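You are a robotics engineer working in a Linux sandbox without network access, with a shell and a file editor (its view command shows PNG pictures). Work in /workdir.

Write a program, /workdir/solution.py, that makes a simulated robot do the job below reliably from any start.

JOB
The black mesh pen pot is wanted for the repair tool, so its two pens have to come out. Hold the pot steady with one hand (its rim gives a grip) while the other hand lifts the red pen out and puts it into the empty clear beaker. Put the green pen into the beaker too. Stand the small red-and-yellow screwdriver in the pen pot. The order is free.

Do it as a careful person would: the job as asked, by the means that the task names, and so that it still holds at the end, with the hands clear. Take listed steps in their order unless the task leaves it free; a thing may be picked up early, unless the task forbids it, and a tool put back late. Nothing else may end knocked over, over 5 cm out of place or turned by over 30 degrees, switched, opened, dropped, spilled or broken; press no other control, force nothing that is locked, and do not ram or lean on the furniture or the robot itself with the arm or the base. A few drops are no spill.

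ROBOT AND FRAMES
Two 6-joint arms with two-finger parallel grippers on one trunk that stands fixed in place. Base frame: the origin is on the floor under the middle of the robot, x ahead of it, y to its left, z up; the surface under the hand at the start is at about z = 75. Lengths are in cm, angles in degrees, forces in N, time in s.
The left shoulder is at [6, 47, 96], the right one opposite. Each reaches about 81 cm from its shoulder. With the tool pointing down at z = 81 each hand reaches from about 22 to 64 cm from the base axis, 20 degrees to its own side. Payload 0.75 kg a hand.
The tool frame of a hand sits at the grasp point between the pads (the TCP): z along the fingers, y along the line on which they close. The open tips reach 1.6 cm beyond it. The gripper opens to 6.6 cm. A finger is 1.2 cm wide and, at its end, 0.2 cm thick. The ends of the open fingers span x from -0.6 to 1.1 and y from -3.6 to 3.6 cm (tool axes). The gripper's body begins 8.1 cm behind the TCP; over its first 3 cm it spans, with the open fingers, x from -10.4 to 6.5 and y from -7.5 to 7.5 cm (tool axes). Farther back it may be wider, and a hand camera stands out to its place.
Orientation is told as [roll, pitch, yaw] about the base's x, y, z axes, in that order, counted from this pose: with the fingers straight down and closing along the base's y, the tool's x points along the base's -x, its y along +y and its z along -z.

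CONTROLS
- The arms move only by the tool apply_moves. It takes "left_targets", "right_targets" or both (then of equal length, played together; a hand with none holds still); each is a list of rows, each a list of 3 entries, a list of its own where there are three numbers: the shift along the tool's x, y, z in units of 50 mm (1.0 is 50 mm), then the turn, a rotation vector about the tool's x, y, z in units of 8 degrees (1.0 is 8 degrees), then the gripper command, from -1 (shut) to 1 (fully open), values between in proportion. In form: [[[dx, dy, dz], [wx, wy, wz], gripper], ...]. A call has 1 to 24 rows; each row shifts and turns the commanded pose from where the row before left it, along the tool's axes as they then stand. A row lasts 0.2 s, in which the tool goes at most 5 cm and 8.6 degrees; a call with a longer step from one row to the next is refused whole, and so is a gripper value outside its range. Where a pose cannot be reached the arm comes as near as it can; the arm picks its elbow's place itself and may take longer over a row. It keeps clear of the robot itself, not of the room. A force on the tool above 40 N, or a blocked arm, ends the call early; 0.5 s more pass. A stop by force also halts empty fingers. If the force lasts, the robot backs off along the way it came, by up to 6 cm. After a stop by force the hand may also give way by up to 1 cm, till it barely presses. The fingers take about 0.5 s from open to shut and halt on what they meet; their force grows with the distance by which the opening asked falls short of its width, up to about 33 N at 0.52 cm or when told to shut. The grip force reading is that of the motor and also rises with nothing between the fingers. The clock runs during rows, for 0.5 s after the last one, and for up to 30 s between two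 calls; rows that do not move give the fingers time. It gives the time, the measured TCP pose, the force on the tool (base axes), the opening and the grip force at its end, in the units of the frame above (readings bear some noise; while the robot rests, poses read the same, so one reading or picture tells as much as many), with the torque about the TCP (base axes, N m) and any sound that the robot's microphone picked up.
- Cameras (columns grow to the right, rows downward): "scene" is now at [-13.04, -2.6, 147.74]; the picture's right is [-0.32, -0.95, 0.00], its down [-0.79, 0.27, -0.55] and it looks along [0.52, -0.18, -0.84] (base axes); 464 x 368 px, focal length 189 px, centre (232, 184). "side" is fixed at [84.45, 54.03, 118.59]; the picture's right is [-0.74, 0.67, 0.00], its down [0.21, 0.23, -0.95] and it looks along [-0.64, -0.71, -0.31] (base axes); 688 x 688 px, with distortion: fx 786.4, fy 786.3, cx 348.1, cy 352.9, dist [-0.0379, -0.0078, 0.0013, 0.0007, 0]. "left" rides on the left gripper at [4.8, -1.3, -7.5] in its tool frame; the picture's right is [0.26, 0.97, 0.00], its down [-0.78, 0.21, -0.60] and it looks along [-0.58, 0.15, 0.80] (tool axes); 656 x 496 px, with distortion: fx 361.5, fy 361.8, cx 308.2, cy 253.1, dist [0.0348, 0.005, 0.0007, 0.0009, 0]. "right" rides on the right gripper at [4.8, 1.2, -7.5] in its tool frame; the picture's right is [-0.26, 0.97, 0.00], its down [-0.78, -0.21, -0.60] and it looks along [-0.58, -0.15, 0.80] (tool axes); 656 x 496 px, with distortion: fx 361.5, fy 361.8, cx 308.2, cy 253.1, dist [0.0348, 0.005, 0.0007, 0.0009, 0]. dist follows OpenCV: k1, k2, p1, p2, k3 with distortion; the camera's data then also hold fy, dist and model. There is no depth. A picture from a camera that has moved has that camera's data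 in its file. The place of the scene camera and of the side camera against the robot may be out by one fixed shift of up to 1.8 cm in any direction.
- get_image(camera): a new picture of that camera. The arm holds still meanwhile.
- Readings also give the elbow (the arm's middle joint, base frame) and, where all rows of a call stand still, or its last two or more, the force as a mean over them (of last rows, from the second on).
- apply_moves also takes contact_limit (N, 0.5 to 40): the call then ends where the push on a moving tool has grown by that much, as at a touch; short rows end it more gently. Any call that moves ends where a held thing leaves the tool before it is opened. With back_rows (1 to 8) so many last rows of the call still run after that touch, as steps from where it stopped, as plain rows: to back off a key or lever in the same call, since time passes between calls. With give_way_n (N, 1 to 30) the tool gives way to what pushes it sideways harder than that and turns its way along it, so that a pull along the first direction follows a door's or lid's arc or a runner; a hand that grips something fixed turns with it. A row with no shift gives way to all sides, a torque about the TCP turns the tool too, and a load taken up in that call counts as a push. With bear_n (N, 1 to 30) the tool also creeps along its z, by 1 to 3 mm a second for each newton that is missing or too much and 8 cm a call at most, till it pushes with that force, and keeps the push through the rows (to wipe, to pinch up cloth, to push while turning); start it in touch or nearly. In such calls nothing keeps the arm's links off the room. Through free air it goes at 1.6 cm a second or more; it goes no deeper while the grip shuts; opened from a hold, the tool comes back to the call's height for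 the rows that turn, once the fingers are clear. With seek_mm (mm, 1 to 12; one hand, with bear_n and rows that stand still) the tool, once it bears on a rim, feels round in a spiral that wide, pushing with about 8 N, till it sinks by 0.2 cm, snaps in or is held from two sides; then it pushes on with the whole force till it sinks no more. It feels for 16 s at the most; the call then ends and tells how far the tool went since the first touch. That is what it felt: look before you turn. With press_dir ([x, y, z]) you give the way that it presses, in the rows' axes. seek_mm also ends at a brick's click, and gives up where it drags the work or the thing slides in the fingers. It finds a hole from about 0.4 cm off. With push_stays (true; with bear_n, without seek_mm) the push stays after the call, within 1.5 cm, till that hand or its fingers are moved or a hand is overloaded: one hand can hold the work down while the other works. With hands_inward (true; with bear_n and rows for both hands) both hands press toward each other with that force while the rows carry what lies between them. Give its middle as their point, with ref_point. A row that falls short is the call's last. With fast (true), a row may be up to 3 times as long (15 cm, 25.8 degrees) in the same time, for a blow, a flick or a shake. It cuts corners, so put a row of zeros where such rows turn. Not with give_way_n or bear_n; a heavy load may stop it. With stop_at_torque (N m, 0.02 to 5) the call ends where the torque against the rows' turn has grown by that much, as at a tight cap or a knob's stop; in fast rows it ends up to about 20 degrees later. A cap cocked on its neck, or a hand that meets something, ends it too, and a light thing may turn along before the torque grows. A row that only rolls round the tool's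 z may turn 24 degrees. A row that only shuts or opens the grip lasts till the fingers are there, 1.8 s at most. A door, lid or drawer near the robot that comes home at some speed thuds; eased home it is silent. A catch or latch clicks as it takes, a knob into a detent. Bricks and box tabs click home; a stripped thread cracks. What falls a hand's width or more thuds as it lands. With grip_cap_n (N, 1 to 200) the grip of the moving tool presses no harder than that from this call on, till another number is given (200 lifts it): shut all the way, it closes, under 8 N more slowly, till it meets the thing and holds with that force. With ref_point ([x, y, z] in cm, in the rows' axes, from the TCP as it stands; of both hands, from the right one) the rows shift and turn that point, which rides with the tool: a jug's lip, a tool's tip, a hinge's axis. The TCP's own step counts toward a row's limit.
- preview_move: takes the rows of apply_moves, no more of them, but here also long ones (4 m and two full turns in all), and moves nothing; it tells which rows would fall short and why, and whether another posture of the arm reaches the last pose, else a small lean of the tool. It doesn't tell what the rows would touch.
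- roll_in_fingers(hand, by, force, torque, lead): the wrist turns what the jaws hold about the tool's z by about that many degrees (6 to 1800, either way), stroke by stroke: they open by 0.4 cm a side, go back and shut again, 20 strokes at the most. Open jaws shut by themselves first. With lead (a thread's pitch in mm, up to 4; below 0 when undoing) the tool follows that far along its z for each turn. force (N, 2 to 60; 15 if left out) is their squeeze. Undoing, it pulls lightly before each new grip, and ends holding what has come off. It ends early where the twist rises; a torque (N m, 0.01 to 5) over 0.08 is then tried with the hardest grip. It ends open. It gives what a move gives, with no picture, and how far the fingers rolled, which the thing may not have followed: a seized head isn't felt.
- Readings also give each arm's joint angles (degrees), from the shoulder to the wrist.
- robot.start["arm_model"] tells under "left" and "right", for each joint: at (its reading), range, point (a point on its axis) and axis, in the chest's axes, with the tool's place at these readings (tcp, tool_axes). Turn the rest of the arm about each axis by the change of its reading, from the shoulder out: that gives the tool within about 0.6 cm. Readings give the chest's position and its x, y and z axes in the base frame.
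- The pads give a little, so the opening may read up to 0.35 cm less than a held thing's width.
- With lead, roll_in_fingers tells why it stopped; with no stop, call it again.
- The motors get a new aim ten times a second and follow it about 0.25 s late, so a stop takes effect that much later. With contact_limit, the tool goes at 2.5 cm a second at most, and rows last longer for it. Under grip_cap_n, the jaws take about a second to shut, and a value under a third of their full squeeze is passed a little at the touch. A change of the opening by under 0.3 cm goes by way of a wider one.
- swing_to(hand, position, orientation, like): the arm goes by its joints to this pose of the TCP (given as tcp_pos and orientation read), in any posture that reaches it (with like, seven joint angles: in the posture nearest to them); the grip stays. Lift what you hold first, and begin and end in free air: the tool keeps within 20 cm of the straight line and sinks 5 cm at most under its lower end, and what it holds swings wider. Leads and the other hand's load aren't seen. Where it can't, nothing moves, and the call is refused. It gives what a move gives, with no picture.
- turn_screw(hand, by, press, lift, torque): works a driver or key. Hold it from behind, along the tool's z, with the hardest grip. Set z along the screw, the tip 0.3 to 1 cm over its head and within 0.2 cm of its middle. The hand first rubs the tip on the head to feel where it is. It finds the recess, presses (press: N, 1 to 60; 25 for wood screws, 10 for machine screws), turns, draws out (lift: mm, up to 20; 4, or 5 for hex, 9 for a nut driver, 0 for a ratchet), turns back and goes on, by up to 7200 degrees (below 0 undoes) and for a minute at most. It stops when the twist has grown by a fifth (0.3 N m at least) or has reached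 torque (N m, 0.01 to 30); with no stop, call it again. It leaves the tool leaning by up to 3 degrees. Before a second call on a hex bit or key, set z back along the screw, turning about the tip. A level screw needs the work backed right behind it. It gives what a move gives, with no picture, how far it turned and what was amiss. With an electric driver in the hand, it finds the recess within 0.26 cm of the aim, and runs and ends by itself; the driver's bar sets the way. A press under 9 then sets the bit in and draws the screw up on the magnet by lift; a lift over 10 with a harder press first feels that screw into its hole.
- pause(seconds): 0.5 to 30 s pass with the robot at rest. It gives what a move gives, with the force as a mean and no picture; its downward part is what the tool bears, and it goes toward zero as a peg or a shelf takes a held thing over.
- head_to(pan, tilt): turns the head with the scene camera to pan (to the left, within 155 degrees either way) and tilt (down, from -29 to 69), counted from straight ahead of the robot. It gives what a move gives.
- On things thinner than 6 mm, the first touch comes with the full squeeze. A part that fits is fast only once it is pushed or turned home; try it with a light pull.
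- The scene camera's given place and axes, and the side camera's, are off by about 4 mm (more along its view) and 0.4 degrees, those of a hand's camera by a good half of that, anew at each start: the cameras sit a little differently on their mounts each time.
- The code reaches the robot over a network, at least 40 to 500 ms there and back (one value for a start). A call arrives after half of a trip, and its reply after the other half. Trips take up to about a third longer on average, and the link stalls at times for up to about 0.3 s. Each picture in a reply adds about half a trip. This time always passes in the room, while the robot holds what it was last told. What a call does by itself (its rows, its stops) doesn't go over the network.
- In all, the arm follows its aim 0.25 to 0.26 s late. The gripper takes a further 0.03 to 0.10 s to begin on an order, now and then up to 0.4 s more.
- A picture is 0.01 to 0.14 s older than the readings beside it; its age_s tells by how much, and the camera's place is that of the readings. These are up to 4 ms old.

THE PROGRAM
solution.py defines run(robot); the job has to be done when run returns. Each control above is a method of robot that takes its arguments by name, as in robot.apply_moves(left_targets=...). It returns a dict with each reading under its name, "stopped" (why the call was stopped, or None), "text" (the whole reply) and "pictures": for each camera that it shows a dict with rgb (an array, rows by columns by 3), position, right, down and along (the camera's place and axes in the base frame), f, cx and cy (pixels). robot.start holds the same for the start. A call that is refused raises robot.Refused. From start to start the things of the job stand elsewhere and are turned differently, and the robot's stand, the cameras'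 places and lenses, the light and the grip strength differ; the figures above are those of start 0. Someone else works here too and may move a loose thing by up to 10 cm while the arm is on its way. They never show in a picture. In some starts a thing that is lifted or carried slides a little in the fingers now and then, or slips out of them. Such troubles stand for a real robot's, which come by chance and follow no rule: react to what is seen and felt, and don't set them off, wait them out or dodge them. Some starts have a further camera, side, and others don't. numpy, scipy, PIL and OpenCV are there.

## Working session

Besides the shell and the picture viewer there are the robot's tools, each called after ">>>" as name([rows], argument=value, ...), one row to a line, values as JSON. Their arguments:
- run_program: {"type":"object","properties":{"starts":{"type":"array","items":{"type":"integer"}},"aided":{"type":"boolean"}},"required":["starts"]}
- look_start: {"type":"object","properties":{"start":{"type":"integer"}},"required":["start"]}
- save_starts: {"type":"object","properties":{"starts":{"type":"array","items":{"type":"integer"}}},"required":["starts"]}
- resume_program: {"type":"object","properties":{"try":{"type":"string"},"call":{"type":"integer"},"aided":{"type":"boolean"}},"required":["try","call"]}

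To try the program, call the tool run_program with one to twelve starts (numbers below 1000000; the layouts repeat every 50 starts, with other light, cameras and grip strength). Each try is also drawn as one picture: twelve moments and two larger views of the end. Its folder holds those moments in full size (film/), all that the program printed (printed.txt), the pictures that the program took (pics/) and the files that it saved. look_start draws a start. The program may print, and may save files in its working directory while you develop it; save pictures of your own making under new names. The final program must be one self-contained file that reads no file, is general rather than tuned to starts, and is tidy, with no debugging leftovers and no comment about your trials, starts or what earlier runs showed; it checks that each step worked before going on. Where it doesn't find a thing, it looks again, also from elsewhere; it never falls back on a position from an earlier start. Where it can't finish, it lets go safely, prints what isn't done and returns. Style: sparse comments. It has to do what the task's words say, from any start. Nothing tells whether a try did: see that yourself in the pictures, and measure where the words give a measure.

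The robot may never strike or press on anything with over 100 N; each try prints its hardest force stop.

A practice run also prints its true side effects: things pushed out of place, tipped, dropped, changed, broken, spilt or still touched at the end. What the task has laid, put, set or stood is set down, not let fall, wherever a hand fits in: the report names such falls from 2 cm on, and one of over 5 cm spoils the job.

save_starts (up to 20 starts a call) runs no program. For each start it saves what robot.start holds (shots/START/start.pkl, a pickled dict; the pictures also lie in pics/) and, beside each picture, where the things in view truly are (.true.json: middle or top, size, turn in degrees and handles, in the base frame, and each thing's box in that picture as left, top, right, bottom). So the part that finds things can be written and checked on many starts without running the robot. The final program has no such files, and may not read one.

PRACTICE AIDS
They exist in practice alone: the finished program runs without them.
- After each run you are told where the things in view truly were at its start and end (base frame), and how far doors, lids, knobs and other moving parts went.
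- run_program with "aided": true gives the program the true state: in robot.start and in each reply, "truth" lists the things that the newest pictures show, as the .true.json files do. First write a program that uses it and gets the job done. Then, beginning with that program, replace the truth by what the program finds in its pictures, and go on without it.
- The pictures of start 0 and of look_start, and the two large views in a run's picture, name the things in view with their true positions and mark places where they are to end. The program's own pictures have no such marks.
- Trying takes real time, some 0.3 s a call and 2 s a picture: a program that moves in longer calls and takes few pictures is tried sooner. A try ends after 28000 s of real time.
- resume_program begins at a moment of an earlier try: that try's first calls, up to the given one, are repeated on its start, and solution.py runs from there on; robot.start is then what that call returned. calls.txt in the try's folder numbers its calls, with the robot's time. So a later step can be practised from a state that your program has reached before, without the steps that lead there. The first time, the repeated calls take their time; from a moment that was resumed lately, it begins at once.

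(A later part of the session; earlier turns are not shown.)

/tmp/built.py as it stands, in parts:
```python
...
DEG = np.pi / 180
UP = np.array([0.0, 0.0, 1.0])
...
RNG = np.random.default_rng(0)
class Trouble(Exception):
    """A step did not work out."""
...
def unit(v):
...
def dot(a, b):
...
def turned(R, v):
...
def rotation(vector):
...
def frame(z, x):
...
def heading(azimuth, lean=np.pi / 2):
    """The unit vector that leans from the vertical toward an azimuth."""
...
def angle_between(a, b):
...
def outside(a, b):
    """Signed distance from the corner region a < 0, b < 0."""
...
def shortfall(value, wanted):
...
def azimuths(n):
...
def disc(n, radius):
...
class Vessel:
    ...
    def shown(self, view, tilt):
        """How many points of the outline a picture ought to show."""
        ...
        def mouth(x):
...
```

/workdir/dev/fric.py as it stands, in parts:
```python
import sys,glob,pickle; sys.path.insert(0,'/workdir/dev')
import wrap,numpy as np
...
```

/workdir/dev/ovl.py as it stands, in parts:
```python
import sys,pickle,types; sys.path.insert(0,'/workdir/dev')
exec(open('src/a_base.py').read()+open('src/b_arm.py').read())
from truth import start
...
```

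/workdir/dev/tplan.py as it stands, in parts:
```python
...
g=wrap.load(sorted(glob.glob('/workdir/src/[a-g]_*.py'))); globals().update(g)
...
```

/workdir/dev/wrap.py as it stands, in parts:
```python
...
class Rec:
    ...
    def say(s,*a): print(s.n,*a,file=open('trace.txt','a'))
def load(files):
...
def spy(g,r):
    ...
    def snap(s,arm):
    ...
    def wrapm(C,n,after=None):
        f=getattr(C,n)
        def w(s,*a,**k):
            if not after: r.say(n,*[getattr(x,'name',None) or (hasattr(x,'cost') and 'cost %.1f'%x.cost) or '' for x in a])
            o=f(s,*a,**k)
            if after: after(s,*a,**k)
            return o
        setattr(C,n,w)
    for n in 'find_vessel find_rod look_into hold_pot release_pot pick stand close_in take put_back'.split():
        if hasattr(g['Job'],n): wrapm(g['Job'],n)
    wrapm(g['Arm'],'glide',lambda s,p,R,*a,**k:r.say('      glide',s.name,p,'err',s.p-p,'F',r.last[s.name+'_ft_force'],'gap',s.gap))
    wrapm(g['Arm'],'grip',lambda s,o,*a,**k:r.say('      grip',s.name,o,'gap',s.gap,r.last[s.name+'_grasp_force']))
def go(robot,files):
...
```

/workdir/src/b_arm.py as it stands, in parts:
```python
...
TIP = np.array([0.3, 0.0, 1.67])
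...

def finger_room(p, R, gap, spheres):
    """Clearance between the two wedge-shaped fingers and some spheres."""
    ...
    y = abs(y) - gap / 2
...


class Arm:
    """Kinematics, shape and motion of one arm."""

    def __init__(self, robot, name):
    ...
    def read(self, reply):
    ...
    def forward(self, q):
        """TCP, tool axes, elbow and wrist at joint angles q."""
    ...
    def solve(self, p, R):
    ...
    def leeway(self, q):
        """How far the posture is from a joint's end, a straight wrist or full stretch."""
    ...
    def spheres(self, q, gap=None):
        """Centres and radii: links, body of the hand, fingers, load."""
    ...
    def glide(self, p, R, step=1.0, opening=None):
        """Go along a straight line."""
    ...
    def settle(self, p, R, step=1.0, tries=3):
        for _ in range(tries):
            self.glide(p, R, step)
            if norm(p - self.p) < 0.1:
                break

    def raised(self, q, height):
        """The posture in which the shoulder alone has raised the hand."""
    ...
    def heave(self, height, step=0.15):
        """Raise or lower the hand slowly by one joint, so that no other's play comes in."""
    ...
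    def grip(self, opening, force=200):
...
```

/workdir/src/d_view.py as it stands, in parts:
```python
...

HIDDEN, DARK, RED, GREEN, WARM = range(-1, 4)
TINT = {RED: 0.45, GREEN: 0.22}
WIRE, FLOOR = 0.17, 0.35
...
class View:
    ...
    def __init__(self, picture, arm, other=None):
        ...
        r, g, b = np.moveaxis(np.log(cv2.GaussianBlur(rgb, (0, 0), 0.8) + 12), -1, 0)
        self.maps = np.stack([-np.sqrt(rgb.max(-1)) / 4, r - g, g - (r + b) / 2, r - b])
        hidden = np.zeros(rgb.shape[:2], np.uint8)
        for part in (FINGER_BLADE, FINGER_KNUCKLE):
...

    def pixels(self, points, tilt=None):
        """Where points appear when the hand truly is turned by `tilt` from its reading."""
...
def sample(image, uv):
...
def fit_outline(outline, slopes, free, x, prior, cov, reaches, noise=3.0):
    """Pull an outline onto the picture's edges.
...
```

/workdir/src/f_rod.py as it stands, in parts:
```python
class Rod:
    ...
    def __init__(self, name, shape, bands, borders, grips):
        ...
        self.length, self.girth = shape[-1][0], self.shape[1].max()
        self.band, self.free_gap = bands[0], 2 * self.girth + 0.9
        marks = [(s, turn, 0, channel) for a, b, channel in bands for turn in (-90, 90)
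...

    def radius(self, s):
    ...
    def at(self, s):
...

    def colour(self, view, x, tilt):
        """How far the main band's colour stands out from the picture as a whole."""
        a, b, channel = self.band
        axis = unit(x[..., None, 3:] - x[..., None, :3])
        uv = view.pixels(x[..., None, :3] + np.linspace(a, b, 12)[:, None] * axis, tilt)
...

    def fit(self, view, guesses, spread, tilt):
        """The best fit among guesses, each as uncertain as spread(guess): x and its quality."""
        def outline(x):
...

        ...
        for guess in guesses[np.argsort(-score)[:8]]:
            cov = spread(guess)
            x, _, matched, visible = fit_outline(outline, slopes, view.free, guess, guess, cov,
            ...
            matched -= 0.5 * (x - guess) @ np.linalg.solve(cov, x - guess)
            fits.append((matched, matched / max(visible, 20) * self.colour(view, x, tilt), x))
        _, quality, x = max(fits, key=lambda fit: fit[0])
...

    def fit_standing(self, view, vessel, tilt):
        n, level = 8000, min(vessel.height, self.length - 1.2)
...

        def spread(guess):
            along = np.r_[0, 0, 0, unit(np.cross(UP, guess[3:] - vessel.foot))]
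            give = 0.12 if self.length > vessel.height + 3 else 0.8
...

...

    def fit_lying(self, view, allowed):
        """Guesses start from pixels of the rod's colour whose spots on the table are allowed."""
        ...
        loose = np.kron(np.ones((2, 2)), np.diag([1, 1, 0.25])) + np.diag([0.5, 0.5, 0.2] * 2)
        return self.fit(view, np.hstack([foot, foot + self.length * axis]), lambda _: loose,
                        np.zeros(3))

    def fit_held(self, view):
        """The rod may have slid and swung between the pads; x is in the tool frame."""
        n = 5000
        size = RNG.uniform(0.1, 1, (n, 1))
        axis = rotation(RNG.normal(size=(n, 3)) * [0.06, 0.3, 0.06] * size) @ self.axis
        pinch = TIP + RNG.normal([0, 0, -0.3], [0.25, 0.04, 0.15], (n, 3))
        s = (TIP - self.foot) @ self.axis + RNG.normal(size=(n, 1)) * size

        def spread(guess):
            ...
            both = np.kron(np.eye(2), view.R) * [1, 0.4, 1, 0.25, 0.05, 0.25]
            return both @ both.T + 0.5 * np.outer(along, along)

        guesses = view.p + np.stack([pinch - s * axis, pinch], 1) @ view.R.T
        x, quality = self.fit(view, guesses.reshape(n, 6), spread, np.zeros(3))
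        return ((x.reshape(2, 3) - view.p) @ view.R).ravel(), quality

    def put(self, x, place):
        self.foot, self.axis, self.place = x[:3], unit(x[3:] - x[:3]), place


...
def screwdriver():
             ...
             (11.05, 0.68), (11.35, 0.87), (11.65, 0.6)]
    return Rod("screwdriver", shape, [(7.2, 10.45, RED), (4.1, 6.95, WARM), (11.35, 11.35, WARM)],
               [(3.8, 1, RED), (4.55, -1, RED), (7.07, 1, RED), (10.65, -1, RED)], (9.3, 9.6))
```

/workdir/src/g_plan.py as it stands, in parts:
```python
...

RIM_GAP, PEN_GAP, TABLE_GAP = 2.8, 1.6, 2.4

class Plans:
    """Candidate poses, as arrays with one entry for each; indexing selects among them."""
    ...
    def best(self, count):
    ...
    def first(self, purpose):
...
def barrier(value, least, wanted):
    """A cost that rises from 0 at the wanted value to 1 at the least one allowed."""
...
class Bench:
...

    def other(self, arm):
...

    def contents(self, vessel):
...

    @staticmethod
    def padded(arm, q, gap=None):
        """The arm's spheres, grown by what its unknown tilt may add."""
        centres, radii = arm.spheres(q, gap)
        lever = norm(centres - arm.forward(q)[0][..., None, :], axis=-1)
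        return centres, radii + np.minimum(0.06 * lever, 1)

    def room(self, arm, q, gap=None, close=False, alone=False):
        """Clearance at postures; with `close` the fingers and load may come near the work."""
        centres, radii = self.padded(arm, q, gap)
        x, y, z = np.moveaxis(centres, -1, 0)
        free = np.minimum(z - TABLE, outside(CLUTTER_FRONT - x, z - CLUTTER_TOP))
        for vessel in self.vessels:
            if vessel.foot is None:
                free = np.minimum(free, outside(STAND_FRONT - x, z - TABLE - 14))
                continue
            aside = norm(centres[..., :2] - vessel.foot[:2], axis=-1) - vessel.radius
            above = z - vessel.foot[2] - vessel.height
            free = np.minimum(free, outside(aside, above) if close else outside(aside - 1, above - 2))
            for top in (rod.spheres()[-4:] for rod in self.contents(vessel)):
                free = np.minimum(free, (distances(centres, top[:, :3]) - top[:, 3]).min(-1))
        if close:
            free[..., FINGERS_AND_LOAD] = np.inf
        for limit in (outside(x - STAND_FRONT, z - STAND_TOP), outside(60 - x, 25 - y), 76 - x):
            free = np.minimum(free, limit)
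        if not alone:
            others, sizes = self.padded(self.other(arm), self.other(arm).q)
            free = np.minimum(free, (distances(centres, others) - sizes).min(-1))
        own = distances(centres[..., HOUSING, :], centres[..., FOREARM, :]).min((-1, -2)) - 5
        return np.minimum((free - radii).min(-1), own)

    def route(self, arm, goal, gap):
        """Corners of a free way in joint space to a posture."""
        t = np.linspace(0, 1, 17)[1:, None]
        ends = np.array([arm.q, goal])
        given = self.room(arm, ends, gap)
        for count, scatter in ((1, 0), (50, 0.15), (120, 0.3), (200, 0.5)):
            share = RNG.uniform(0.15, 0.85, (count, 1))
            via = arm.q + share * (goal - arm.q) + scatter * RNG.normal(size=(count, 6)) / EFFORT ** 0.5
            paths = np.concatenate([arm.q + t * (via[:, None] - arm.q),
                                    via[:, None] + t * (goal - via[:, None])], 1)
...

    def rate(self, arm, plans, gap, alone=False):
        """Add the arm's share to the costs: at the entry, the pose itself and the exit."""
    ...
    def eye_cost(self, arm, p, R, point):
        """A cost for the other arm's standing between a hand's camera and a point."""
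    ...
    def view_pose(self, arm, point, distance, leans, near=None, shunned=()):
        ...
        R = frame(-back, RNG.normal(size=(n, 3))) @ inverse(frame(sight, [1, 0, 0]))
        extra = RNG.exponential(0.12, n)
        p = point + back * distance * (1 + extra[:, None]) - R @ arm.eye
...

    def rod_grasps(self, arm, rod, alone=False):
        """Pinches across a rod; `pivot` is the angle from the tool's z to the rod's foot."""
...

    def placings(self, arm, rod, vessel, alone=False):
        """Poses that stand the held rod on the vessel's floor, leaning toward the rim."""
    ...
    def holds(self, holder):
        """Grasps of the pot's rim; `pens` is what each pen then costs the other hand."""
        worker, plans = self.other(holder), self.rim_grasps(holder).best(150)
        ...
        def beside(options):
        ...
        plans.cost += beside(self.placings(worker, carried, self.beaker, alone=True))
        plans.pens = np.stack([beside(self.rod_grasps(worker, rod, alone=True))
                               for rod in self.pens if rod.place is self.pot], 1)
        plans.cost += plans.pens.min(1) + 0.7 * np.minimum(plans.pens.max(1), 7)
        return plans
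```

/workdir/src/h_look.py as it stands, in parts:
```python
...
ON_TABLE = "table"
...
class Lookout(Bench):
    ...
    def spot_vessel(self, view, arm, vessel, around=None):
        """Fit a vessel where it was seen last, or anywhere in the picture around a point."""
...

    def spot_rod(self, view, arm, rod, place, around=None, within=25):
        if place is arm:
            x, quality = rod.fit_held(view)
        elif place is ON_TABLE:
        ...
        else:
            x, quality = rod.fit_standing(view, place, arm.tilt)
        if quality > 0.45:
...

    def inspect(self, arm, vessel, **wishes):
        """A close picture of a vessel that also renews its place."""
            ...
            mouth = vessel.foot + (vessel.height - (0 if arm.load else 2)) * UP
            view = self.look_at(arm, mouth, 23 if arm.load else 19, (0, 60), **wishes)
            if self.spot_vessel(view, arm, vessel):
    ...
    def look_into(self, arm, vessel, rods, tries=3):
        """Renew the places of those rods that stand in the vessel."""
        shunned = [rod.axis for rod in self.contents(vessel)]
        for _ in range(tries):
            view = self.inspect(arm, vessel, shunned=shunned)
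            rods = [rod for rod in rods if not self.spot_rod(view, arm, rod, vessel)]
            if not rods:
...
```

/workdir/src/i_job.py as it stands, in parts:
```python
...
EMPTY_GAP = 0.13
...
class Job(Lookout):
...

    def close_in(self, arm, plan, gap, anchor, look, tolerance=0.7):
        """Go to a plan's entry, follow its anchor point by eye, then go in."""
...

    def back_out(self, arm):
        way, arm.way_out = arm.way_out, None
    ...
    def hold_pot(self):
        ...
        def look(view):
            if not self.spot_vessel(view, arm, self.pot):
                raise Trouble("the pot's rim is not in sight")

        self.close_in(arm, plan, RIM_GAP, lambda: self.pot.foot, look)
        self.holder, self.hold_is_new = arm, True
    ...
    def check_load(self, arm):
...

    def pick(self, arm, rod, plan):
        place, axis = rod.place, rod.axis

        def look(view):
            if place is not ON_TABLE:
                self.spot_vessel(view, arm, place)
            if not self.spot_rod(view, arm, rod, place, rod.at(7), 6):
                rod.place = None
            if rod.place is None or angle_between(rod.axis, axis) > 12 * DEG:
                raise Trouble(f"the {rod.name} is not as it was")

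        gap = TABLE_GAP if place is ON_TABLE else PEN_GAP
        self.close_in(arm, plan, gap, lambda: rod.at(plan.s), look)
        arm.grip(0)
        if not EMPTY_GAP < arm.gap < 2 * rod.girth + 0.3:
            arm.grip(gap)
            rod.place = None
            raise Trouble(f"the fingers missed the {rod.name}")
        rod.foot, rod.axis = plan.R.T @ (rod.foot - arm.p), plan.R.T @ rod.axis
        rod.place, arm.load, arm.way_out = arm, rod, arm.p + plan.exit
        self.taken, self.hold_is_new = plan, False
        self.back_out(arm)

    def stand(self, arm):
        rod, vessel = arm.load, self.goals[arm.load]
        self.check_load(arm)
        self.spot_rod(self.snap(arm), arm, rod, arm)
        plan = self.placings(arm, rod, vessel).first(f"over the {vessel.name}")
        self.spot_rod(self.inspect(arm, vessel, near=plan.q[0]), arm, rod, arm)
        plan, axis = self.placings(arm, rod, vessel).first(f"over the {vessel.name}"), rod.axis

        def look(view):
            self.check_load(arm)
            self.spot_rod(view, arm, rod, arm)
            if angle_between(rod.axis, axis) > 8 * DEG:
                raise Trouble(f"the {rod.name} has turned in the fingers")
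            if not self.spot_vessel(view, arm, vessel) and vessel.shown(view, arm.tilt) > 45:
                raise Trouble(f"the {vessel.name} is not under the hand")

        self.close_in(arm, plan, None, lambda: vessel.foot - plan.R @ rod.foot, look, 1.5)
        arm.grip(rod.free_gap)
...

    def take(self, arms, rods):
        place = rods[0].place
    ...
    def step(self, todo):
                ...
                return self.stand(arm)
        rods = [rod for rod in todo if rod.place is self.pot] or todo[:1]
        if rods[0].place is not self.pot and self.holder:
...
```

```bash
cd /workdir; cat > dev/ed.py <<'EOF'
def ed(name,*pairs):
    p='/workdir/src/'+name; s=open(p).read()
    for a,b in zip(pairs[::2],pairs[1::2]):
        if isinstance(a,tuple):
            i=s.index(a[0]); j=s.index(a[1],i+1); s=s[:i]+b+s[j:]
        else:
            assert s.count(a)==1,(name,s.count(a),a); s=s.replace(a,b)
    open(p,'w').write(s)
EOF
python - <<'EOF'
import sys; sys.path.insert(0,'/workdir/dev')
from ed import ed
ed('d_view.py','HIDDEN, DARK, RED, GREEN, WARM = range(-1, 4)\nTINT = {RED: 0.45, GREEN: 0.22}','HIDDEN, DARK, RED, GREEN, YELLOW = range(-1, 4)\nTINT = {DARK: 0.6, RED: 0.45, GREEN: 0.22, YELLOW: 0.45}',
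'g - (r + b) / 2, r - b])\n','g - (r + b) / 2, g - b])\n        self.levels = np.r_[-2.3, np.median(self.maps[1:], axis=(1, 2))]\n')
s=open('/workdir/src/f_rod.py').read().replace('WARM','YELLOW'); open('/workdir/src/f_rod.py','w').write(s)
ed('f_rod.py','self.band, self.free_gap = bands[0], 2 * self.girth + 0.9','self.bands, self.free_gap = bands, 2 * self.girth + 0.9',
('    def colour(','    def fit(self'),'''    def band(self, view, x, tilt, index=0):
        """For points along a band: whether they are in sight, and whether its colour is there."""
        a, b, channel = self.bands[index]
        axis = unit(x[..., None, 3:] - x[..., None, :3])
        uv = view.pixels(x[..., None, :3] + np.linspace(a, b, 12)[:, None] * axis, tilt)
        excess = sample(view.maps[channel], uv) - view.levels[channel]
        return sample(view.free, uv), np.clip(excess / TINT[channel], 0, 1)

    def colour(self, view, x, tilt):
        free, tinted = self.band(view, x, tilt)
        share = dot(free, tinted) / np.maximum(free.sum(-1), 3)
        free, tinted = self.band(view, x, tilt, 1)
        return share * (1 - 0.7 * np.mean(free * (1 - tinted), axis=-1))

''',
'''"""The best fit among guesses, each as uncertain as spread(guess): x and its quality."""''','''"""The best fit and its quality; belief(guess) gives a prior's mean and covariance."""''',
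'def fit(self, view, guesses, spread, tilt)','def fit(self, view, guesses, belief, tilt)',
('            cov = spread(guess)','            fits.append'),'''            prior, cov = belief(guess)
            x, _, matched, visible = fit_outline(outline, slopes, view.free, guess, prior, cov,
                                                 grain * np.array([5, 3.5, 2.5, 2.5]), 2.0)
            matched -= 0.5 * (x - prior) @ np.linalg.solve(cov, x - prior)
            matched *= self.colour(view, x, tilt)
''',
'matched / max(visible, 20) * self.colour(view, x, tilt), x))','matched / max(visible, 20), x))',
('    def fit_standing','    def fit_lying'),'''    def fit_standing(self, view, vessel, tilt, tracked=False):
        """The rod stands on the floor and leans on the rim; `tracked`, about where it did."""
        n, level = 8000, min(vessel.height, self.length - 1.2)
        give = 0.12 if self.length > vessel.height + 3 else 0.8

        def belief(guess):
            along = np.r_[0, 0, 0, unit(np.cross(UP, guess[3:] - vessel.foot))]
            loose = np.diag([0.36, 0.36, 0, 0, 0, 0]) + np.outer(along, along)
            return guess, np.diag([0, 0, 0.2, give, give, 0.02]) ** 2 + loose / (6 if tracked else 1)

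        if tracked:
            x, cov = belief(np.r_[self.foot, self.at((level - FLOOR - 0.1) / self.axis[2])])
            return self.fit(view, RNG.multivariate_normal(x, cov, 600), lambda _: (x, cov), tilt)
        foot = disc(n, vessel.bore - self.radius(0) + 0.1) + (FLOOR + 0.1) * UP
        head = heading(azimuths(n)) * (vessel.bore - 1.15 * self.girth) + level * UP
        return self.fit(view, np.hstack([foot, head]) + np.tile(vessel.foot, 2), belief, tilt)

''',
'a, b, channel = self.band\n        tint','a, b, channel = self.bands[0]\n        tint',
'''foot + self.length * axis]), lambda _: loose,
                        np.zeros(3))''','''foot + self.length * axis]),
                        lambda guess: (guess, loose), np.zeros(3))''',
'''        def spread(guess):
            along = np.tile''','''        def belief(guess):
            along = np.tile''',
'return both @ both.T','return guess, both @ both.T','guesses.reshape(n, 6), spread,','guesses.reshape(n, 6), belief,',
'''    def put(self''','''    def shows_in_hand(self, view):
        ends = view.p + self.at([0, 1]) @ view.R.T
        slant = angle_between(view.eye - view.p - view.R @ self.at(6), view.R @ self.axis)
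        return self.band(view, ends.ravel(), None)[0].sum() > 5 and slant > 15 * DEG

    def put(self''',
'''[(7.2, 10.45, RED), (4.1, 6.95, YELLOW), (11.35, 11.35, YELLOW)],''','''
               [(7.2, 10.45, RED), (4.1, 6.95, YELLOW), (11.35, 11.35, YELLOW)],''','"screwdriver", shape, \n','"screwdriver", shape,\n')
ed('b_arm.py',('def finger_room','class Arm'),'''def finger_frame(p, R, gap, points):
    """How far points lie beyond the fingers' edges, their pads and their tips."""
    x, y, z = np.moveaxis((points - p[..., None, :]) @ R - TIP, -1, 0)
    return 0.96 * np.maximum(x - 0.5 + 0.21 * z, -x - 0.5 + 0.35 * z), abs(y) - gap / 2, z


def finger_room(p, R, gap, spheres):
    """Clearance between the two wedge-shaped fingers and some spheres."""
    x, y, z = finger_frame(p, R, gap, spheres[:, :3])
    through = np.maximum(-0.097 * z - y, 0.93 * (y - 0.27 + 0.4 * z))
    return (outside(outside(x, through), z) - spheres[:, 3]).min(-1)


def bite(p, R, gap, points):
    """How deep the best placed of some points lies in the space that the fingers close on."""
    x, y, z = finger_frame(p, R, gap, points)
    return -outside(outside(x, y - 0.13), z).min(-1)


''','''        for _ in range(tries):
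            self.glide(p, R, step)
            if norm(p - self.p) < 0.1:
                break
''','''        for _ in range(tries):
            if norm(p - self.p) > 0.17:
                self.glide(p, R, step)
''')
ed('g_plan.py','2.8, 1.6, 2.4','2.8, 1.6, 2.2',
('    def rod_grasps','    def placings'),'''    @staticmethod
    def pinches(arm, rod, z):
        """Pinches across a rod; `pivot` is the angle from the tool's z to the rod's foot."""
        closing = np.cross(z, rod.axis) * RNG.choice([-1, 1], (len(z), 1))
        R, s = frame(z, np.cross(closing, z)), RNG.uniform(*rod.grips, len(z))
        p = rod.at(s) - R @ (TIP - [0, 0, 0.45])
        pivot = np.arctan2(-R[..., 0] @ rod.axis, -z @ rod.axis)
        cost = (barrier(-angle_between(z, -UP), -65 * DEG, -30 * DEG)
                + 3 * barrier(-abs(pivot), -105 * DEG, -45 * DEG)
                + barrier(arm.leeway(arm.solve(p, R)), 0, DEG))
        return Plans(p=p, R=R, s=s, pivot=pivot, cost=cost + 0.5 * shortfall(-s, -10.5))

    def table_grasps(self, arm, rod, alone):
        n, across = 1000, unit(np.cross(UP, rod.axis))
        z = -UP @ rotation(RNG.uniform(-50, 50, (n, 1)) * DEG * across)
        plans = self.pinches(arm, rod, z)
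        lowest = (plans.p + plans.R @ TIP)[:, 2] - 0.5 * abs(plans.R[:, 2, 0])
        under = rod.at(plans.s)[:, 2] - rod.radius(plans.s) + TOUCH
        plans.p += z * ((under - lowest) / z[:, 2])[:, None]
        plans.entry, plans.exit = 5 * unit(UP - z), np.tile(7 * UP, (n, 1))
        return self.rate(arm, plans, TABLE_GAP, alone)

    def rod_grasps(self, arm, rod, alone=False):
        n, vessel = 30000, rod.place
        if vessel not in self.vessels:
            return self.table_grasps(arm, rod, alone)
        z = -heading(azimuths(n), np.arccos(RNG.uniform(0.45, 1, n)))
        plans = self.pinches(arm, rod, z).best(n)
        n, (_, y, z) = len(plans.s), np.moveaxis(plans.R, -1, 0)
        aside = RNG.uniform(-1, 1, (n, 3)) * [0.25, 0.55, 0] * RNG.integers(2, size=(n, 1))
        plans.p += turned(plans.R, aside)
        plans.entry = 5 * unit(0.5 * rod.axis + 0.5 * (UP - y * y[:, 2:]) - z)
        plans.exit = np.tile(vessel.foot + (vessel.height + 2.5) * UP - rod.foot, (n, 1))
        # The hand's camera sees a held rod best at a pivot of about 15 degrees.
        plans.cost += (3 * shortfall(abs(plans.pivot + 22 * DEG), 30 * DEG) + norm(aside, axis=1) / 2
                       + np.minimum(2.5 * shortfall(-abs(plans.pivot - 15 * DEG), -10 * DEG), 1.2))
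        body = rod.at(np.linspace(*rod.grips, 12))
        plans.cost += 3 * barrier(bite(plans.p, plans.R, PEN_GAP, body), 0.2, 0.65)
        way = plans.p + np.array([0, 0.12, 0.25, 0.45])[:, None, None] * plans.entry
        rim = vessel.spheres()
        rim = rim[norm(rim[:, :3] - rod.at(11), axis=1) < 5]
        plans.cost += 3 * barrier(finger_room(way[::2], plans.R, PEN_GAP, rim).min(0), 0, 0.45)
        for neighbour in self.contents(vessel):
            if neighbour is not rod:
                top = neighbour.spheres(36)[20:]
                plans.cost += 2 * barrier(finger_room(way, plans.R, PEN_GAP, top).min(0), -0.9, 0.2)
                plans.cost += 4 * barrier(-bite(plans.p, plans.R, PEN_GAP, top[:, :3]), -0.1, 0.65)
        plans = plans.best(1500)
        plans.cost += self.eye_cost(arm, plans.p + plans.entry, plans.R, rod.at(8)) * (not alone)
        return self.rate(arm, plans, PEN_GAP, alone)

''','2.8, 1.6, 2.2\n','2.8, 1.6, 2.2\n# The fingertips meet the table when they seem this far above a lying rod\'s underside.\nTOUCH = 0.27\n',
'RNG.exponential(0.12, n)','RNG.exponential(0.2, n)',
'''"""Grasps of the pot's rim; `pens` is what each pen then costs the other hand."""''','''"""Grasps of the pot's rim, rated also by the room that they leave the other hand."""''',
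'''        plans.pens = np.stack([beside(self.rod_grasps(worker, rod, alone=True))
                               for rod in self.pens if rod.place is self.pot], 1)
        plans.cost += plans.pens.min(1) + 0.7 * np.minimum(plans.pens.max(1), 7)''','''        takes = np.array([beside(self.rod_grasps(worker, rod, alone=True))
                          for rod in self.pens if rod.place is self.pot])
        plans.cost += takes.min(0) + 0.5 * np.minimum(takes.max(0), 7)''')
ed('h_look.py','def spot_rod(self, view, arm, rod, place, around=None, within=25):','def spot_rod(self, view, arm, rod, place, around=None, within=25):',
'x, quality = rod.fit_standing(view, place, arm.tilt)','x, quality = rod.fit_standing(view, place, arm.tilt, tracked=around is not None)',
'def inspect(self, arm, vessel, **wishes):','def inspect(self, arm, vessel, lean=60, **wishes):','19, (0, 60), **wishes)','19, (0, lean), **wishes)',
('        shunned = [rod.axis for rod in self.contents(vessel)]','            rods = [rod for'),'''        shunned = [rod.axis for rod in self.contents(vessel)]
        for lean in (10, 25, 45)[:tries] if vessel is self.pot else (30, 45, 55)[:tries]:
            view = self.inspect(arm, vessel, lean, shunned=shunned)
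''')
ed('i_job.py',('    def close_in','    def back_out'),'''    def line_up(self, arm, plan, standoff, look):
        """Stand off from a plan's pose, which follows the shift that look(view) finds."""
        total = np.zeros(3)
        for _ in range(4):
            shift = look(self.snap(arm))
            plan.p, total = plan.p + shift, total + shift
            if norm(total) > 2.5:
                raise Trouble("the target has moved")
            steady = norm(shift) < 0.3 and norm(plan.p + standoff - arm.p) < 0.6
            arm.glide(plan.p + standoff, rotation(-arm.tilt) @ plan.R)
            arm.way_out = plan.p + plan.entry
            if steady:
                break

    def close_in(self, arm, plan, gap, look, tolerance=0.7):
        self.go(arm, plan.q[0], gap)
        self.line_up(arm, plan, plan.entry, look)
        R = rotation(-arm.tilt) @ plan.R
        arm.settle(plan.p + 2.5 * unit(plan.entry), R, tries=2)
        arm.glide(plan.p + 0.8 * unit(plan.entry), R, step=0.5)
        arm.settle(plan.p, R, step=0.3, tries=1 if arm.load else 2)
        if norm(plan.p - arm.p) > tolerance:
            raise Trouble(f"something is in the way of the {arm.name} hand")

    def sink_onto(self, arm, plan, look):
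        """Bring the fingertips down to the table without pressing on what covers it."""
        self.go(arm, plan.q[0], TABLE_GAP)
        arm.tilt = np.zeros(3)
        above = arm.forward(arm.raised(plan.q[1], 1.4))[0] - plan.p
        self.line_up(arm, plan, plan.entry, look)
        self.line_up(arm, plan, above, look)
        arm.settle(plan.p + above, plan.R)
        for _ in range(12):
            before = arm.p
            arm.heave(min(0.7 * (plan.p[2] - arm.p[2]), -0.1))
            if arm.p[2] - plan.p[2] < (0.25 if norm(arm.p - before) < 0.04 else 0.08):
                return
            if arm.trail() > 1.0 * DEG:
                break
        raise Trouble(f"something is under the {arm.name} hand")

''',
'''            if not self.spot_vessel(view, arm, self.pot):
                raise Trouble("the pot's rim is not in sight")

        self.close_in(arm, plan, RIM_GAP, lambda: self.pot.foot, look)''','''            before = self.pot.mouth()
            if not self.spot_vessel(view, arm, self.pot):
                raise Trouble("the pot's rim is not in sight")
            return self.pot.mouth() - before

        self.close_in(arm, plan, RIM_GAP, look)'''.replace('.mouth()','.foot'),
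('    def pick(','    def take('),'''    def pick(self, arm, rod, plan):
        place = rod.place
        neighbours = [other for other in self.rods if other.place is place and other is not rod]

        def look(view):
            point, axis = rod.at(plan.s), rod.axis
            if place is not ON_TABLE:
                self.spot_vessel(view, arm, place)
            if not self.spot_rod(view, arm, rod, place, rod.at(7), 6):
                rod.place = None if place is ON_TABLE else place
                raise Trouble(f"the {rod.name} is not where it was")
            if angle_between(rod.axis, axis) > 12 * DEG:
                raise Trouble(f"the {rod.name} has turned")
            turn = rotation(np.cross(axis, rod.axis) * (place is ON_TABLE))
            plan.R = turn @ plan.R
            return rod.at(plan.s) + turn @ (plan.p - point) - plan.p

        if place is ON_TABLE:
            self.sink_onto(arm, plan, look)
        else:
            self.close_in(arm, plan, PEN_GAP, look)
        gap, p, R = arm.opening, arm.p, arm.R
        arm.grip(0, force=7)
        arm.grip(0)
        if not EMPTY_GAP < arm.gap < 2 * rod.girth + 0.1:
            arm.grip(gap)
            raise Trouble(f"the fingers missed the {rod.name}")
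        self.taken, self.hold_is_new = plan, False
        rod.foot, rod.axis = plan.R.T @ (rod.foot - p), plan.R.T @ rod.axis
        rod.foot[1] -= rod.at(plan.s)[1]
        rod.place, arm.load, arm.way_out = arm, rod, p + plan.exit
        if place is ON_TABLE:
            return arm.heave(2.2)
        arm.glide(p + 0.3 * plan.exit, R, step=0.5)
        if not self.sort_out(arm, place, neighbours):
            arm.glide(p, R, step=0.5)
            arm.grip(gap)
            rod.place, arm.load, arm.way_out = None, None, p + plan.entry
            raise Trouble(f"the fingers have no clean hold of the {rod.name}")

    def sort_out(self, arm, vessel, neighbours):
        """Make sure that just one rod is coming out of the vessel, and note which."""
        self.check_load(arm)
        view, meant = self.snap(arm), arm.load
        if not meant.shows_in_hand(view):
            return True
        held = []
        for rod in [meant] + neighbours:
            x, quality = rod.fit_held(view, meant)
            if quality > 0.45 and abs(norm(x[:3] - TIP) - norm(meant.foot - TIP)) < 1.5:
                held.append((rod, x))
        if len(held) == 1:
            arm.load, x = held[0]
            meant.foot, meant.axis, meant.place = arm.load.foot, arm.load.axis, vessel
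            arm.load.put(x, arm)
        return len(held) == 1

    def stand(self, arm):
        rod, vessel = arm.load, self.goals[arm.load]
        self.check_load(arm)
        self.spot_rod(self.snap(arm), arm, rod, arm)
        plan = self.placings(arm, rod, vessel).first(f"over the {vessel.name}")
        self.spot_rod(self.inspect(arm, vessel, near=plan.q[0]), arm, rod, arm)
        plan, axis = self.placings(arm, rod, vessel).first(f"over the {vessel.name}"), rod.axis

        def look(view):
            before = vessel.foot - plan.R @ rod.foot
            self.check_load(arm)
            self.spot_rod(view, arm, rod, arm)
            if angle_between(rod.axis, axis) > 8 * DEG:
                raise Trouble(f"the {rod.name} has turned in the fingers")
            if not self.spot_vessel(view, arm, vessel) and vessel.shown(view, arm.tilt) > 45:
                raise Trouble(f"the {vessel.name} is not under the hand")
            return vessel.foot - plan.R @ rod.foot - before

        self.close_in(arm, plan, None, look, tolerance=1.2)
        arm.grip(rod.free_gap)
        rod.foot, rod.axis = arm.p + plan.R @ rod.foot, plan.R @ rod.axis
        rod.place, arm.load, arm.way_out = vessel, None, arm.p + plan.exit
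        self.back_out(arm)
        self.look_into(arm, vessel, self.contents(vessel))

''')
ed('f_rod.py','''    def fit_held(self, view):
        """The rod may have slid and swung between the pads; x is in the tool frame."""''','''    def fit_held(self, view, like):
        """It may have slid and swung from the pose of `like`; x is in the tool frame."""''','size) @ self.axis','size) @ like.axis','(TIP - self.foot) @ self.axis','(TIP - like.foot) @ like.axis')
ed('h_look.py','rod.fit_held(view)','rod.fit_held(view, rod)')
ed('i_job.py','''        for _ in range(12):
            before = arm.p
            arm.heave(min(0.7 * (plan.p[2] - arm.p[2]), -0.1))
            if arm.p[2] - plan.p[2] < (0.25 if norm(arm.p - before) < 0.04 else 0.08):
                return
            if arm.trail() > 1.0 * DEG:
                break
''','''        aim = arm.p[2]
        while arm.p[2] - aim < 1.4:
            before, step = arm.p, min(0.7 * (plan.p[2] - arm.p[2]), -0.1)
            arm.heave(step)
            aim += step
            if arm.p[2] - plan.p[2] < (0.25 if norm(arm.p - before) < 0.04 else 0.08):
                return
''')
p='/workdir/dev/wrap.py'; s=open(p).read()
s=s.replace("close_in take put_back","sink_onto put_back sort_out").replace("'cost %.1f'%x.cost","'cost %.1f'%x.cost+(' s %.1f pivot %.0f'%(x.s,np.degrees(x.pivot)) if hasattr(x,'pivot') else '')")
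s=s.replace("    wrapm(g['Arm'],'grip'","    wrapm(g['Arm'],'heave',lambda s,h,*a,**k:r.say('      heave',s.name,round(h,2),s.p,'gap',s.gap))\n    wrapm(g['Arm'],'grip'").replace("pick stand","pick stand close_in")
open(p,'w').write(s)
EOF
cat > solution.py <<'EOF'
import sys,glob; sys.path.insert(0,'/workdir/dev')
import wrap
def run(robot):
    wrap.go(robot,sorted(glob.glob('/workdir/src/*.py')))
EOF
cat dev/tplan.py dev/all.sh
```

```text
from data import *
from truth import start,truth
g=wrap.load(sorted(glob.glob('/workdir/src/[a-g]_*.py'))); globals().update(g)
import time
def setq(a,q): a.q=q; a.p,a.R=a.forward(q)[:2]
def bench(s):
    st=start(s); T=truth(s); B=Bench(types.SimpleNamespace(start=st))
    for a in(B.left,B.right): calibrate(a,st['pictures'][a.name])
    for v,n in((B.pot,'pen pot'),(B.beaker,'lab beaker')): v.foot=np.r_[true(T,n)[0]['centre'][:2],75]
    pens=true(T,'pen'); a=ax(pens[0]); pens.sort(key=lambda t:np.cross(a,t['centre'])[2])
    for r,t in zip(B.pens,pens): r.axis=ax(t); r.foot=t['centre']-7.1*r.axis; r.place=B.pot
    t=true(T,'red screwdriver')[0]; r=B.driver; r.axis=ax(t); r.foot=t['centre']-5.1*r.axis; r.place='table'
    return B
def take(a,r,pl):
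    r.foot,r.axis=pl.R.T@(r.foot-pl.p),pl.R.T@r.axis; r.place=a; a.load=r; setq(a,pl.q[2]); a.gap=1
def put(a,r,pl,v):
    r.foot,r.axis=pl.p+pl.R@r.foot,pl.R@r.axis; r.place=v; a.load=None; setq(a,pl.q[2])
    d=unit(r.axis*[1,1,0]); r.foot=v.foot-2.6*d+.5*UP; r.axis=unit(5.2*d+9*UP)
sl=lambda pl:int(angle_between(pl.R[:,2],-UP)/DEG)
pv=lambda r:int(np.arctan2(-r.axis[0],-r.axis[2])/DEG)
if __name__=='__main__':
  for s in map(int,sys.argv[1:]) if sys.argv[1:] else range(40):
    B=bench(s); L,Rr=B.left,B.right; t0=time.time(); o=f'{s:2d} {B.pot.foot[:2]} {B.beaker.foot[:2]} az{np.arctan2(*B.pens[0].axis[1::-1])/DEG:4.0f} '
    try:
        H=None
        while B.contents(B.pot):
            if H:
                r=B.contents(B.pot)[0]; pl=B.rod_grasps(W,r)
            if not H or pl.cost.min(initial=99)>6:
                for a,k in((L,-1),(Rr,1)): setq(a,np.array([25*k,0,80,0,90,25*k])*DEG)
                h,H=min(((B.holds(a),a) for a in(Rr,L)),key=lambda e:e[0].cost.min(initial=99)); h=h.first('hold'); W=B.other(H)
                B.route(H,h.q[0],6.6); setq(H,h.q[1]); H.gap=.5; o+='H%s %.1f sl%d cam%+d |'%(H.name[0],h.cost,sl(h),np.sign(h.R[2,0]))
                r=B.contents(B.pot)[np.argmin(h.pens)]; pl=B.rod_grasps(W,r)
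            pl=pl.first('pen'); B.route(W,pl.q[0],1.6)
            rm=B.room(W,pl.q,PEN_GAP,True).min(); take(W,r,pl); o+=' %s %.1f sl%d pv%d s%.1f rm%.1f'%(r.name[0],pl.cost,sl(pl),pv(r),pl.s,rm)
            pl=B.placings(W,r,B.beaker).first('place'); B.route(W,pl.q[0],1); put(W,r,pl,B.beaker); o+=' P %.1f |'%(pl.cost)
        setq(L,np.array([-10,-5,85,0,90,-10])*DEG); r=B.driver
        pl=B.rod_grasps(Rr,r).first('sd'); take(Rr,r,pl); o+=' SD %.1f pv%d'%(pl.cost,pv(r))
        pl=B.placings(Rr,r,B.pot).first('sdplace'); o+=' P %.1f sl%d'%(pl.cost,sl(pl))
    except Trouble as e: o+=' !!! '+str(e)
    print(o,'t%.0f'%(time.time()-t0),flush=True)
export OMP_NUM_THREADS=1 OPENBLAS_NUM_THREADS=1
python $1 $(seq 0 19) > /tmp/o1 & python $1 $(seq 20 39) > /tmp/o2; wait; cat /tmp/o1 /tmp/o2
```

>>> run_program(starts=[2], aided=true)

```text
start 2: the program ran to its end; ended at 432 s after 196 calls; force stops 0; side effects: none; picture: runs/014_start2/film.png
truly, at the start (base frame, cm): pen pot middle [26.9, -8.3, 79.9], turned 139.0 degrees; pen middle [26.9, -7.2, 81.4], turned 139.0 degrees; beaker top [31.4, 7.1, 75.4], turned -81.0 degrees; pen middle [25.7, -8.6, 81.4], turned 136.0 degrees; red screwdriver middle [58.1, -17.2, 75.7], turned -151.0 degrees; pen pot top [26.9, -8.3, 75.4], turned 139.0 degrees; lab beaker middle [31.4, 7.3, 79.7], turned -81.0 degrees; thumb stick middle [47.6, -7.0, 78.2], turned to -0.0 degrees (shut 0.0, open 20.0); thumb stick middle [53.7, -3.9, 78.3], turned to -0.0 degrees (shut 0.0, open 20.0); ribbon cable middle [50.4, -9.3, 77.7], turned to 0.1 degrees (shut 0.0, open 50.0); opened gamepad middle [51.6, -6.6, 76.6], turned -90.0 degrees; worn battery pack middle [46.8, -9.4, 75.3], turned -34.0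 degrees; ribbon loop middle [52.1, -10.3, 78.1], turned to -0.0 degrees (shut 0.0, open 50.0); flex tail middle [57.3, -7.4, 78.4], turned to -0.0 degrees (shut 0.0, open 50.0); flex contact pad middle [54.6, -12.6, 78.3], turned to 1.5 degrees (shut 0.0, open 50.0); key board middle [55.6, -9.1, 77.2], turned -90.0 degrees
truly, at the end (base frame, cm): pen pot middle [26.1, -8.4, 79.9], turned 146.0 degrees; pen middle [25.6, -8.0, 81.3], turned 152.0 degrees; beaker top [31.4, 7.1, 75.4], turned -81.0 degrees; pen middle [25.0, -8.9, 81.4], turned 149.0 degrees; red screwdriver middle [27.0, -6.5, 80.1], turned 169.0 degrees; pen pot top [26.1, -8.4, 75.4], turned 146.0 degrees; iron's power key middle [47.8, 36.6, 77.2], slid to -0.0 (shut 0.0, open 0.2); cordless soldering iron middle [47.8, 36.7, 76.2], turned -90.0 degrees; pair of tweezers middle [48.2, -24.9, 75.5], turned -134.0 degrees; tweezer leg middle [47.8, -26.1, 75.5], turned to -0.0 degrees (shut 0.0, open 4.0); soldering tray middle [51.5, 36.0, 75.7], turned -90.0 degrees; green circuit board middle [54.2, 31.0, 75.6], turned -90.0 degrees; inner frame middle [54.3, -24.3, 75.7], turned -123.0 degrees; swivel cap middle [24.1, -6.0, 85.3], turned to 0.6 degrees (shut 0.0, open 360.0); kitchen scale tare button middle [47.4, 56.5, 76.9], slid to -0.0 (shut 0.0, open 0.2); lab beaker middle [31.4, 7.3, 79.7], turned -81.0 degrees
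truly, parts that move: thumb stick turns from 0 (shut) to 20 (open) degrees: -0 at the start, -0 to -0 on the way, -0 at the end; thumb stick turns from 0 (shut) to 20 (open) degrees: -0 at the start, -0 to -0 on the way, -0 at the end; ribbon cable turns from 0 (shut) to 50 (open) degrees: 0.1 at the start, 0.1 to 0.1 on the way, 0.1 at the end; ribbon loop turns from 0 (shut) to 50 (open) degrees: -0 at the start, -0 to -0 on the way, -0 at the end; flex tail turns from 0 (shut) to 50 (open) degrees: -0 at the start, -0 to -0 on the way, -0 at the end; flex contact pad turns from 0 (shut) to 50 (open) degrees: 1.5 at the start, 1.5 to 1.5 on the way, 1.5 at the end; tweezer leg turns from 0 (shut) to 4 (open) degrees: -0 at the start, -0 to -0 on the way, -0 at the end; swivel cap turns from 0 (shut) to 360 (open) degrees: -0 at the start, -1.1 to 0.6 on the way, 0.6 at the end
30 Setback: the red pen is not where it was.
34 Setback: the red pen is not where it was.
48 Setback: the fingers missed the red pen.
49 Setback: the left arm stopped: stopped in row 4 (left hand): the held thing left the tool; the commanded pose 
53 Setback: the red pen is not where it was.
57 Setback: the red pen is not where it was.
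63 Setback: the green pen is not where it was.
67 Setback: the green pen is not where it was.
71 Setback: the green pen is not where it was.
76 Setback: the red pen is not where it was.
83 Setback: the green pen is not where it was.
87 Setback: the green pen is not where it was.
91 Setback: the green pen is not where it was.
95 Setback: the green pen is not where it was.
99 Setback: the green pen is not where it was.
103 Setback: the green pen is not where it was.
107 Setback: the green pen is not where it was.
109 Setback: no free pose to take the green pen.
130 Setback: the green pen is not where it was.
136 Setback: the green pen is not where it was.
147 Setback: the screwdriver is not where it was.
196 Not done: the red pen is not in the beaker.
196 Not done: the green pen is not in the beaker.
```

```bash
cd /workdir; awk '$1>=9 && $1<=67' runs/014_start2/trace.txt | grep -v "close_in\|look_into" | cut -c1-120; cd runs/014_start2/ovl;  python /workdir/dev/mont.py /tmp/m.png 3 656 028.jpg 030.jpg 034.jpg 040.jpg 063.jpg 067.jpg
```

```text
9     beaker  q [0.84] [31.85  7.28 74.4 ] d [-0.34 -0.04 -0.45] tilt [-0.3 -0.5  0.3]
9 find_rod  red pen
11     pen pot  q [0.84] [26.57 -8.29 75.02] d [-0.11 -0.08 -0.02] tilt [-0.7  2.2  0.4]
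11     red pen q 0.78 [29.02 -9.8  75.47] [-0.38  0.37  0.85]
11     green pen q 0.73 [ 27.67 -11.3   75.48] [-0.36  0.39  0.85]
11 hold_pot
14     pen pot  q [0.74] [26.57 -8.05 74.35] d [ 0.01  0.24 -0.66] tilt [0.7 5.4 0.5]
16     pen pot  q [0.76] [26.45 -7.92 74.13] d [-0.12  0.13 -0.55] tilt [-0.6  4.7  0.6]
17       glide right [ 26.42 -12.18  88.03] err [0.04 0.1  0.13] F [12.6, 11.0, -4.0] gap 2.81
18     pen pot  q [0.74] [26.48 -7.98 74.14] d [ 0.02 -0.06 -0.42] tilt [-1.1  4.9  0.8]
19       glide right [ 26.45 -12.24  88.04] err [-0.17  0.08 -0.04] F [11.5, 10.8, -4.6] gap 2.81
20       glide right [ 25.81 -11.9   86.18] err [ 0.13 -0.11  0.08] F [3.9, 1.6, 6.3] gap 2.81
21       glide right [ 25.81 -11.9   86.18] err [-0.05 -0.03 -0.06] F [1.9, 1.4, 4.2] gap 2.81
22       glide right [ 25.26 -11.61  84.6 ] err [0.   0.2  0.06] F [4.2, 2.2, 4.4] gap 2.81
23       glide right [ 25.   -11.47  83.85] err [ 0.01  0.05 -0.16] F [4.3, 3.8, 5.2] gap 2.81
24       glide right [ 25.   -11.47  83.85] err [-0.06  0.01  0.22] F [10.0, 10.9, -7.0] gap 2.81
25       grip right 0 gap 0.44 13.7
27     pen pot  q [0.72] [26.35 -8.05 74.76] d [-0.13 -0.07  0.19] tilt [-0.6  1.6  0.1]
27     red pen q 0.79 [28.89 -9.5  75.27] [-0.43  0.33  0.84]
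27     green pen q 0.76 [ 27.78 -10.82  75.25] [-0.38  0.38  0.84]
27 pick left red pen cost 2.2 s 9.6 pivot 27
30     pen pot  q [0.81] [26.05 -8.28 75.  ] d [-0.3  -0.23  0.12] tilt [-0.4  0.9  0.8]
30     red pen q 0.32 [28.8  -9.88 75.64] [-0.44  0.34  0.83]
30 PRINT Setback: the red pen is not where it was.
32     pen pot  q [0.82] [26.37 -8.39 75.19] d [ 0.32 -0.11  0.19] tilt [-1.1  1.6  0.2]
32     red pen q 0.77 [29.02 -9.94 75.71] [-0.43  0.34  0.84]
32     green pen q 0.77 [ 27.85 -11.21  75.68] [-0.38  0.39  0.84]
32 pick left red pen cost 1.8 s 9.5 pivot 32
34     pen pot  q [0.77] [25.89 -8.33 75.08] d [-0.49  0.06 -0.02] tilt [-0.9  1.4  0.5]
34     red pen q 0.41 [ 28.82 -10.13  75.48] [-0.39  0.4   0.83]
34 PRINT Setback: the red pen is not where it was.
36     pen pot  q [0.84] [26.38 -8.48 75.28] d [ 0.49 -0.15  0.24] tilt [-1.1  2.   0. ]
36     red pen q 0.77 [29.15 -9.87 75.78] [-0.44  0.33  0.84]
36     green pen q 0.74 [ 27.69 -11.07  75.66] [-0.36  0.37  0.86]
36 pick left red pen cost 2.0 s 9.3 pivot 36
38     pen pot  q [0.76] [25.87 -8.34 75.09] d [-0.52  0.13 -0.05] tilt [-0.6  1.1 -0.1]
38     red pen q 0.55 [ 28.99 -10.05  75.43] [-0.4   0.38  0.83]
39       glide left [24.24 -2.9  88.15] err [-0.05  0.07 -0.06] F [8.6, -14.1, -6.6] gap 1.57
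40     pen pot  q [0.69] [25.81 -8.35 75.08] d [-0.05 -0.    0.03] tilt [-0.3  1.  -0.5]
40     red pen q 0.73 [ 29.01 -10.12  75.32] [-0.41  0.38  0.83]
41       glide left [24.16 -2.99 88.01] err [ 0.22 -0.02  0.15] F [2.2, -2.6, 5.1] gap 1.57
42       glide left [24.53 -4.34 85.93] err [-0.04  0.    0.11] F [-5.2, 11.3, 4.5] gap 1.57
43       glide left [24.77 -5.26 84.52] err [ 0.01  0.04 -0.01] F [-8.4, 18.0, 5.8] gap 1.62
44       glide left [24.89 -5.69 83.86] err [0.08 0.02 0.34] F [-9.3, 22.7, 12.1] gap 1.72
45       glide left [24.89 -5.69 83.86] err [ 0.15 -0.05  0.3 ] F [-3.1, 16.5, 13.3] gap 1.73
46       grip left 0 gap 1.76 7.3
47       grip left 0 gap 1.67 32.9
48       grip left 1.6 gap 1.72 8.0
48 PRINT Setback: the fingers missed the red pen.
49   [call 49 apply_moves stopped in row 4 (left hand): the held thing left the tool; the commanded pose is now the meas
49 PRINT Setback: the left arm stopped: stopped in row 4 (left hand): the held thing left the tool; the commanded pose i
51     pen pot  q [0.81] [26.4  -8.37 75.34] d [ 0.59 -0.02  0.3 ] tilt [ 0.3  1.9 -0.8]
51     red pen q 0.84 [28.96 -9.76 75.76] [-0.45  0.29  0.84]
51     green pen q 0.74 [ 27.99 -10.93  75.79] [-0.41  0.32  0.85]
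51 pick left red pen cost 2.5 s 9.4 pivot 21
53     pen pot  q [0.84] [25.93 -8.39 75.15] d [-0.47 -0.02 -0.02] tilt [ 1.   1.5 -0.4]
53     red pen q 0.29 [ 28.63 -10.19  75.8 ] [-0.46  0.32  0.82]
53 PRINT Setback: the red pen is not where it was.
55     pen pot  q [0.75] [26.36 -8.05 75.31] d [0.43 0.34 0.23] tilt [ 0.5  1.7 -0.7]
55     red pen q 0.81 [28.95 -9.59 75.85] [-0.46  0.3   0.83]
55     green pen q 0.77 [ 27.85 -10.79  75.82] [-0.41  0.34  0.85]
55 pick left red pen cost 2.6 s 9.9 pivot 35
57     pen pot  q [0.79] [25.79 -8.36 74.92] d [-0.57 -0.31 -0.23] tilt [ 1.2  0.7 -0.9]
57     red pen q 0.22 [ 28.52 -10.09  75.56] [-0.47  0.32  0.83]
57 PRINT Setback: the red pen is not where it was.
59     pen pot  q [0.82] [26.24 -8.18 75.23] d [0.45 0.18 0.27] tilt [ 0.6  1.6 -1. ]
59     red pen q 0.75 [28.89 -9.78 75.79] [-0.46  0.31  0.83]
59     green pen q 0.79 [ 27.77 -10.96  75.71] [-0.41  0.34  0.85]
59 pick left green pen cost 2.7 s 10.8 pivot 26
63     pen pot  q [0.88] [26.3  -8.46 75.29] d [ 0.06 -0.28  0.17] tilt [1.3 1.8 0.2]
63     green pen q 0.16 [ 28.02 -11.41  75.85] [-0.43  0.33  0.84]
63 PRINT Setback: the green pen is not where it was.
65     pen pot  q [0.77] [26.38 -8.07 75.18] d [0.08 0.39 0.04] tilt [0.3 1.4 0.4]
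65     red pen q 0.78 [29.01 -9.54 75.74] [-0.47  0.29  0.83]
65     green pen q 0.75 [ 27.88 -10.78  75.68] [-0.41  0.34  0.85]
65 pick left green pen cost 2.7 s 10.6 pivot 27
67     pen pot  q [0.83] [26.46 -8.3  74.82] d [ 0.09 -0.23 -0.27] tilt [0.8 3.5 0.7]
67     green pen q 0.18 [ 28.08 -11.1   75.37] [-0.43  0.3   0.85]
67 PRINT Setback: the green pen is not where it was.[ WARN:0@0.009] global loadsave.cpp:275 findDecoder imread_('028.jpg'): can't open/read file: check file path/integrity
Traceback (most recent call last):
  File "/workdir/dev/mont.py", line 14, in <module>
    mont(sys.argv[4:],sys.argv[1],int(sys.argv[2]),int(sys.argv[3]) or None)
    ~~~~^^^^^^^^^^^^^^^^^^^^^^^^^^^^^^^^^^^^^^^^^^^^^^^^^^^^^^^^^^^^^^^^^^^^
  File "/workdir/dev/mont.py", line 4, in mont
    if w: ims=[cv2.resize(i,(w,int(i.shape[0]*w/i.shape[1])),interpolation=cv2.INTER_AREA if w<i.shape[1] else cv2.INTER_CUBIC) for i in ims]
                                   ^^^^^^^
AttributeError: 'NoneType' object has no attribute 'shape'
```

```bash
cd /workdir/runs/014_start2/ovl;  python /workdir/dev/mont.py /tmp/m.png 3 656 027.jpg 030.jpg 034.jpg 040.jpg 063.jpg 067.jpg
```

```text
(no output)
```

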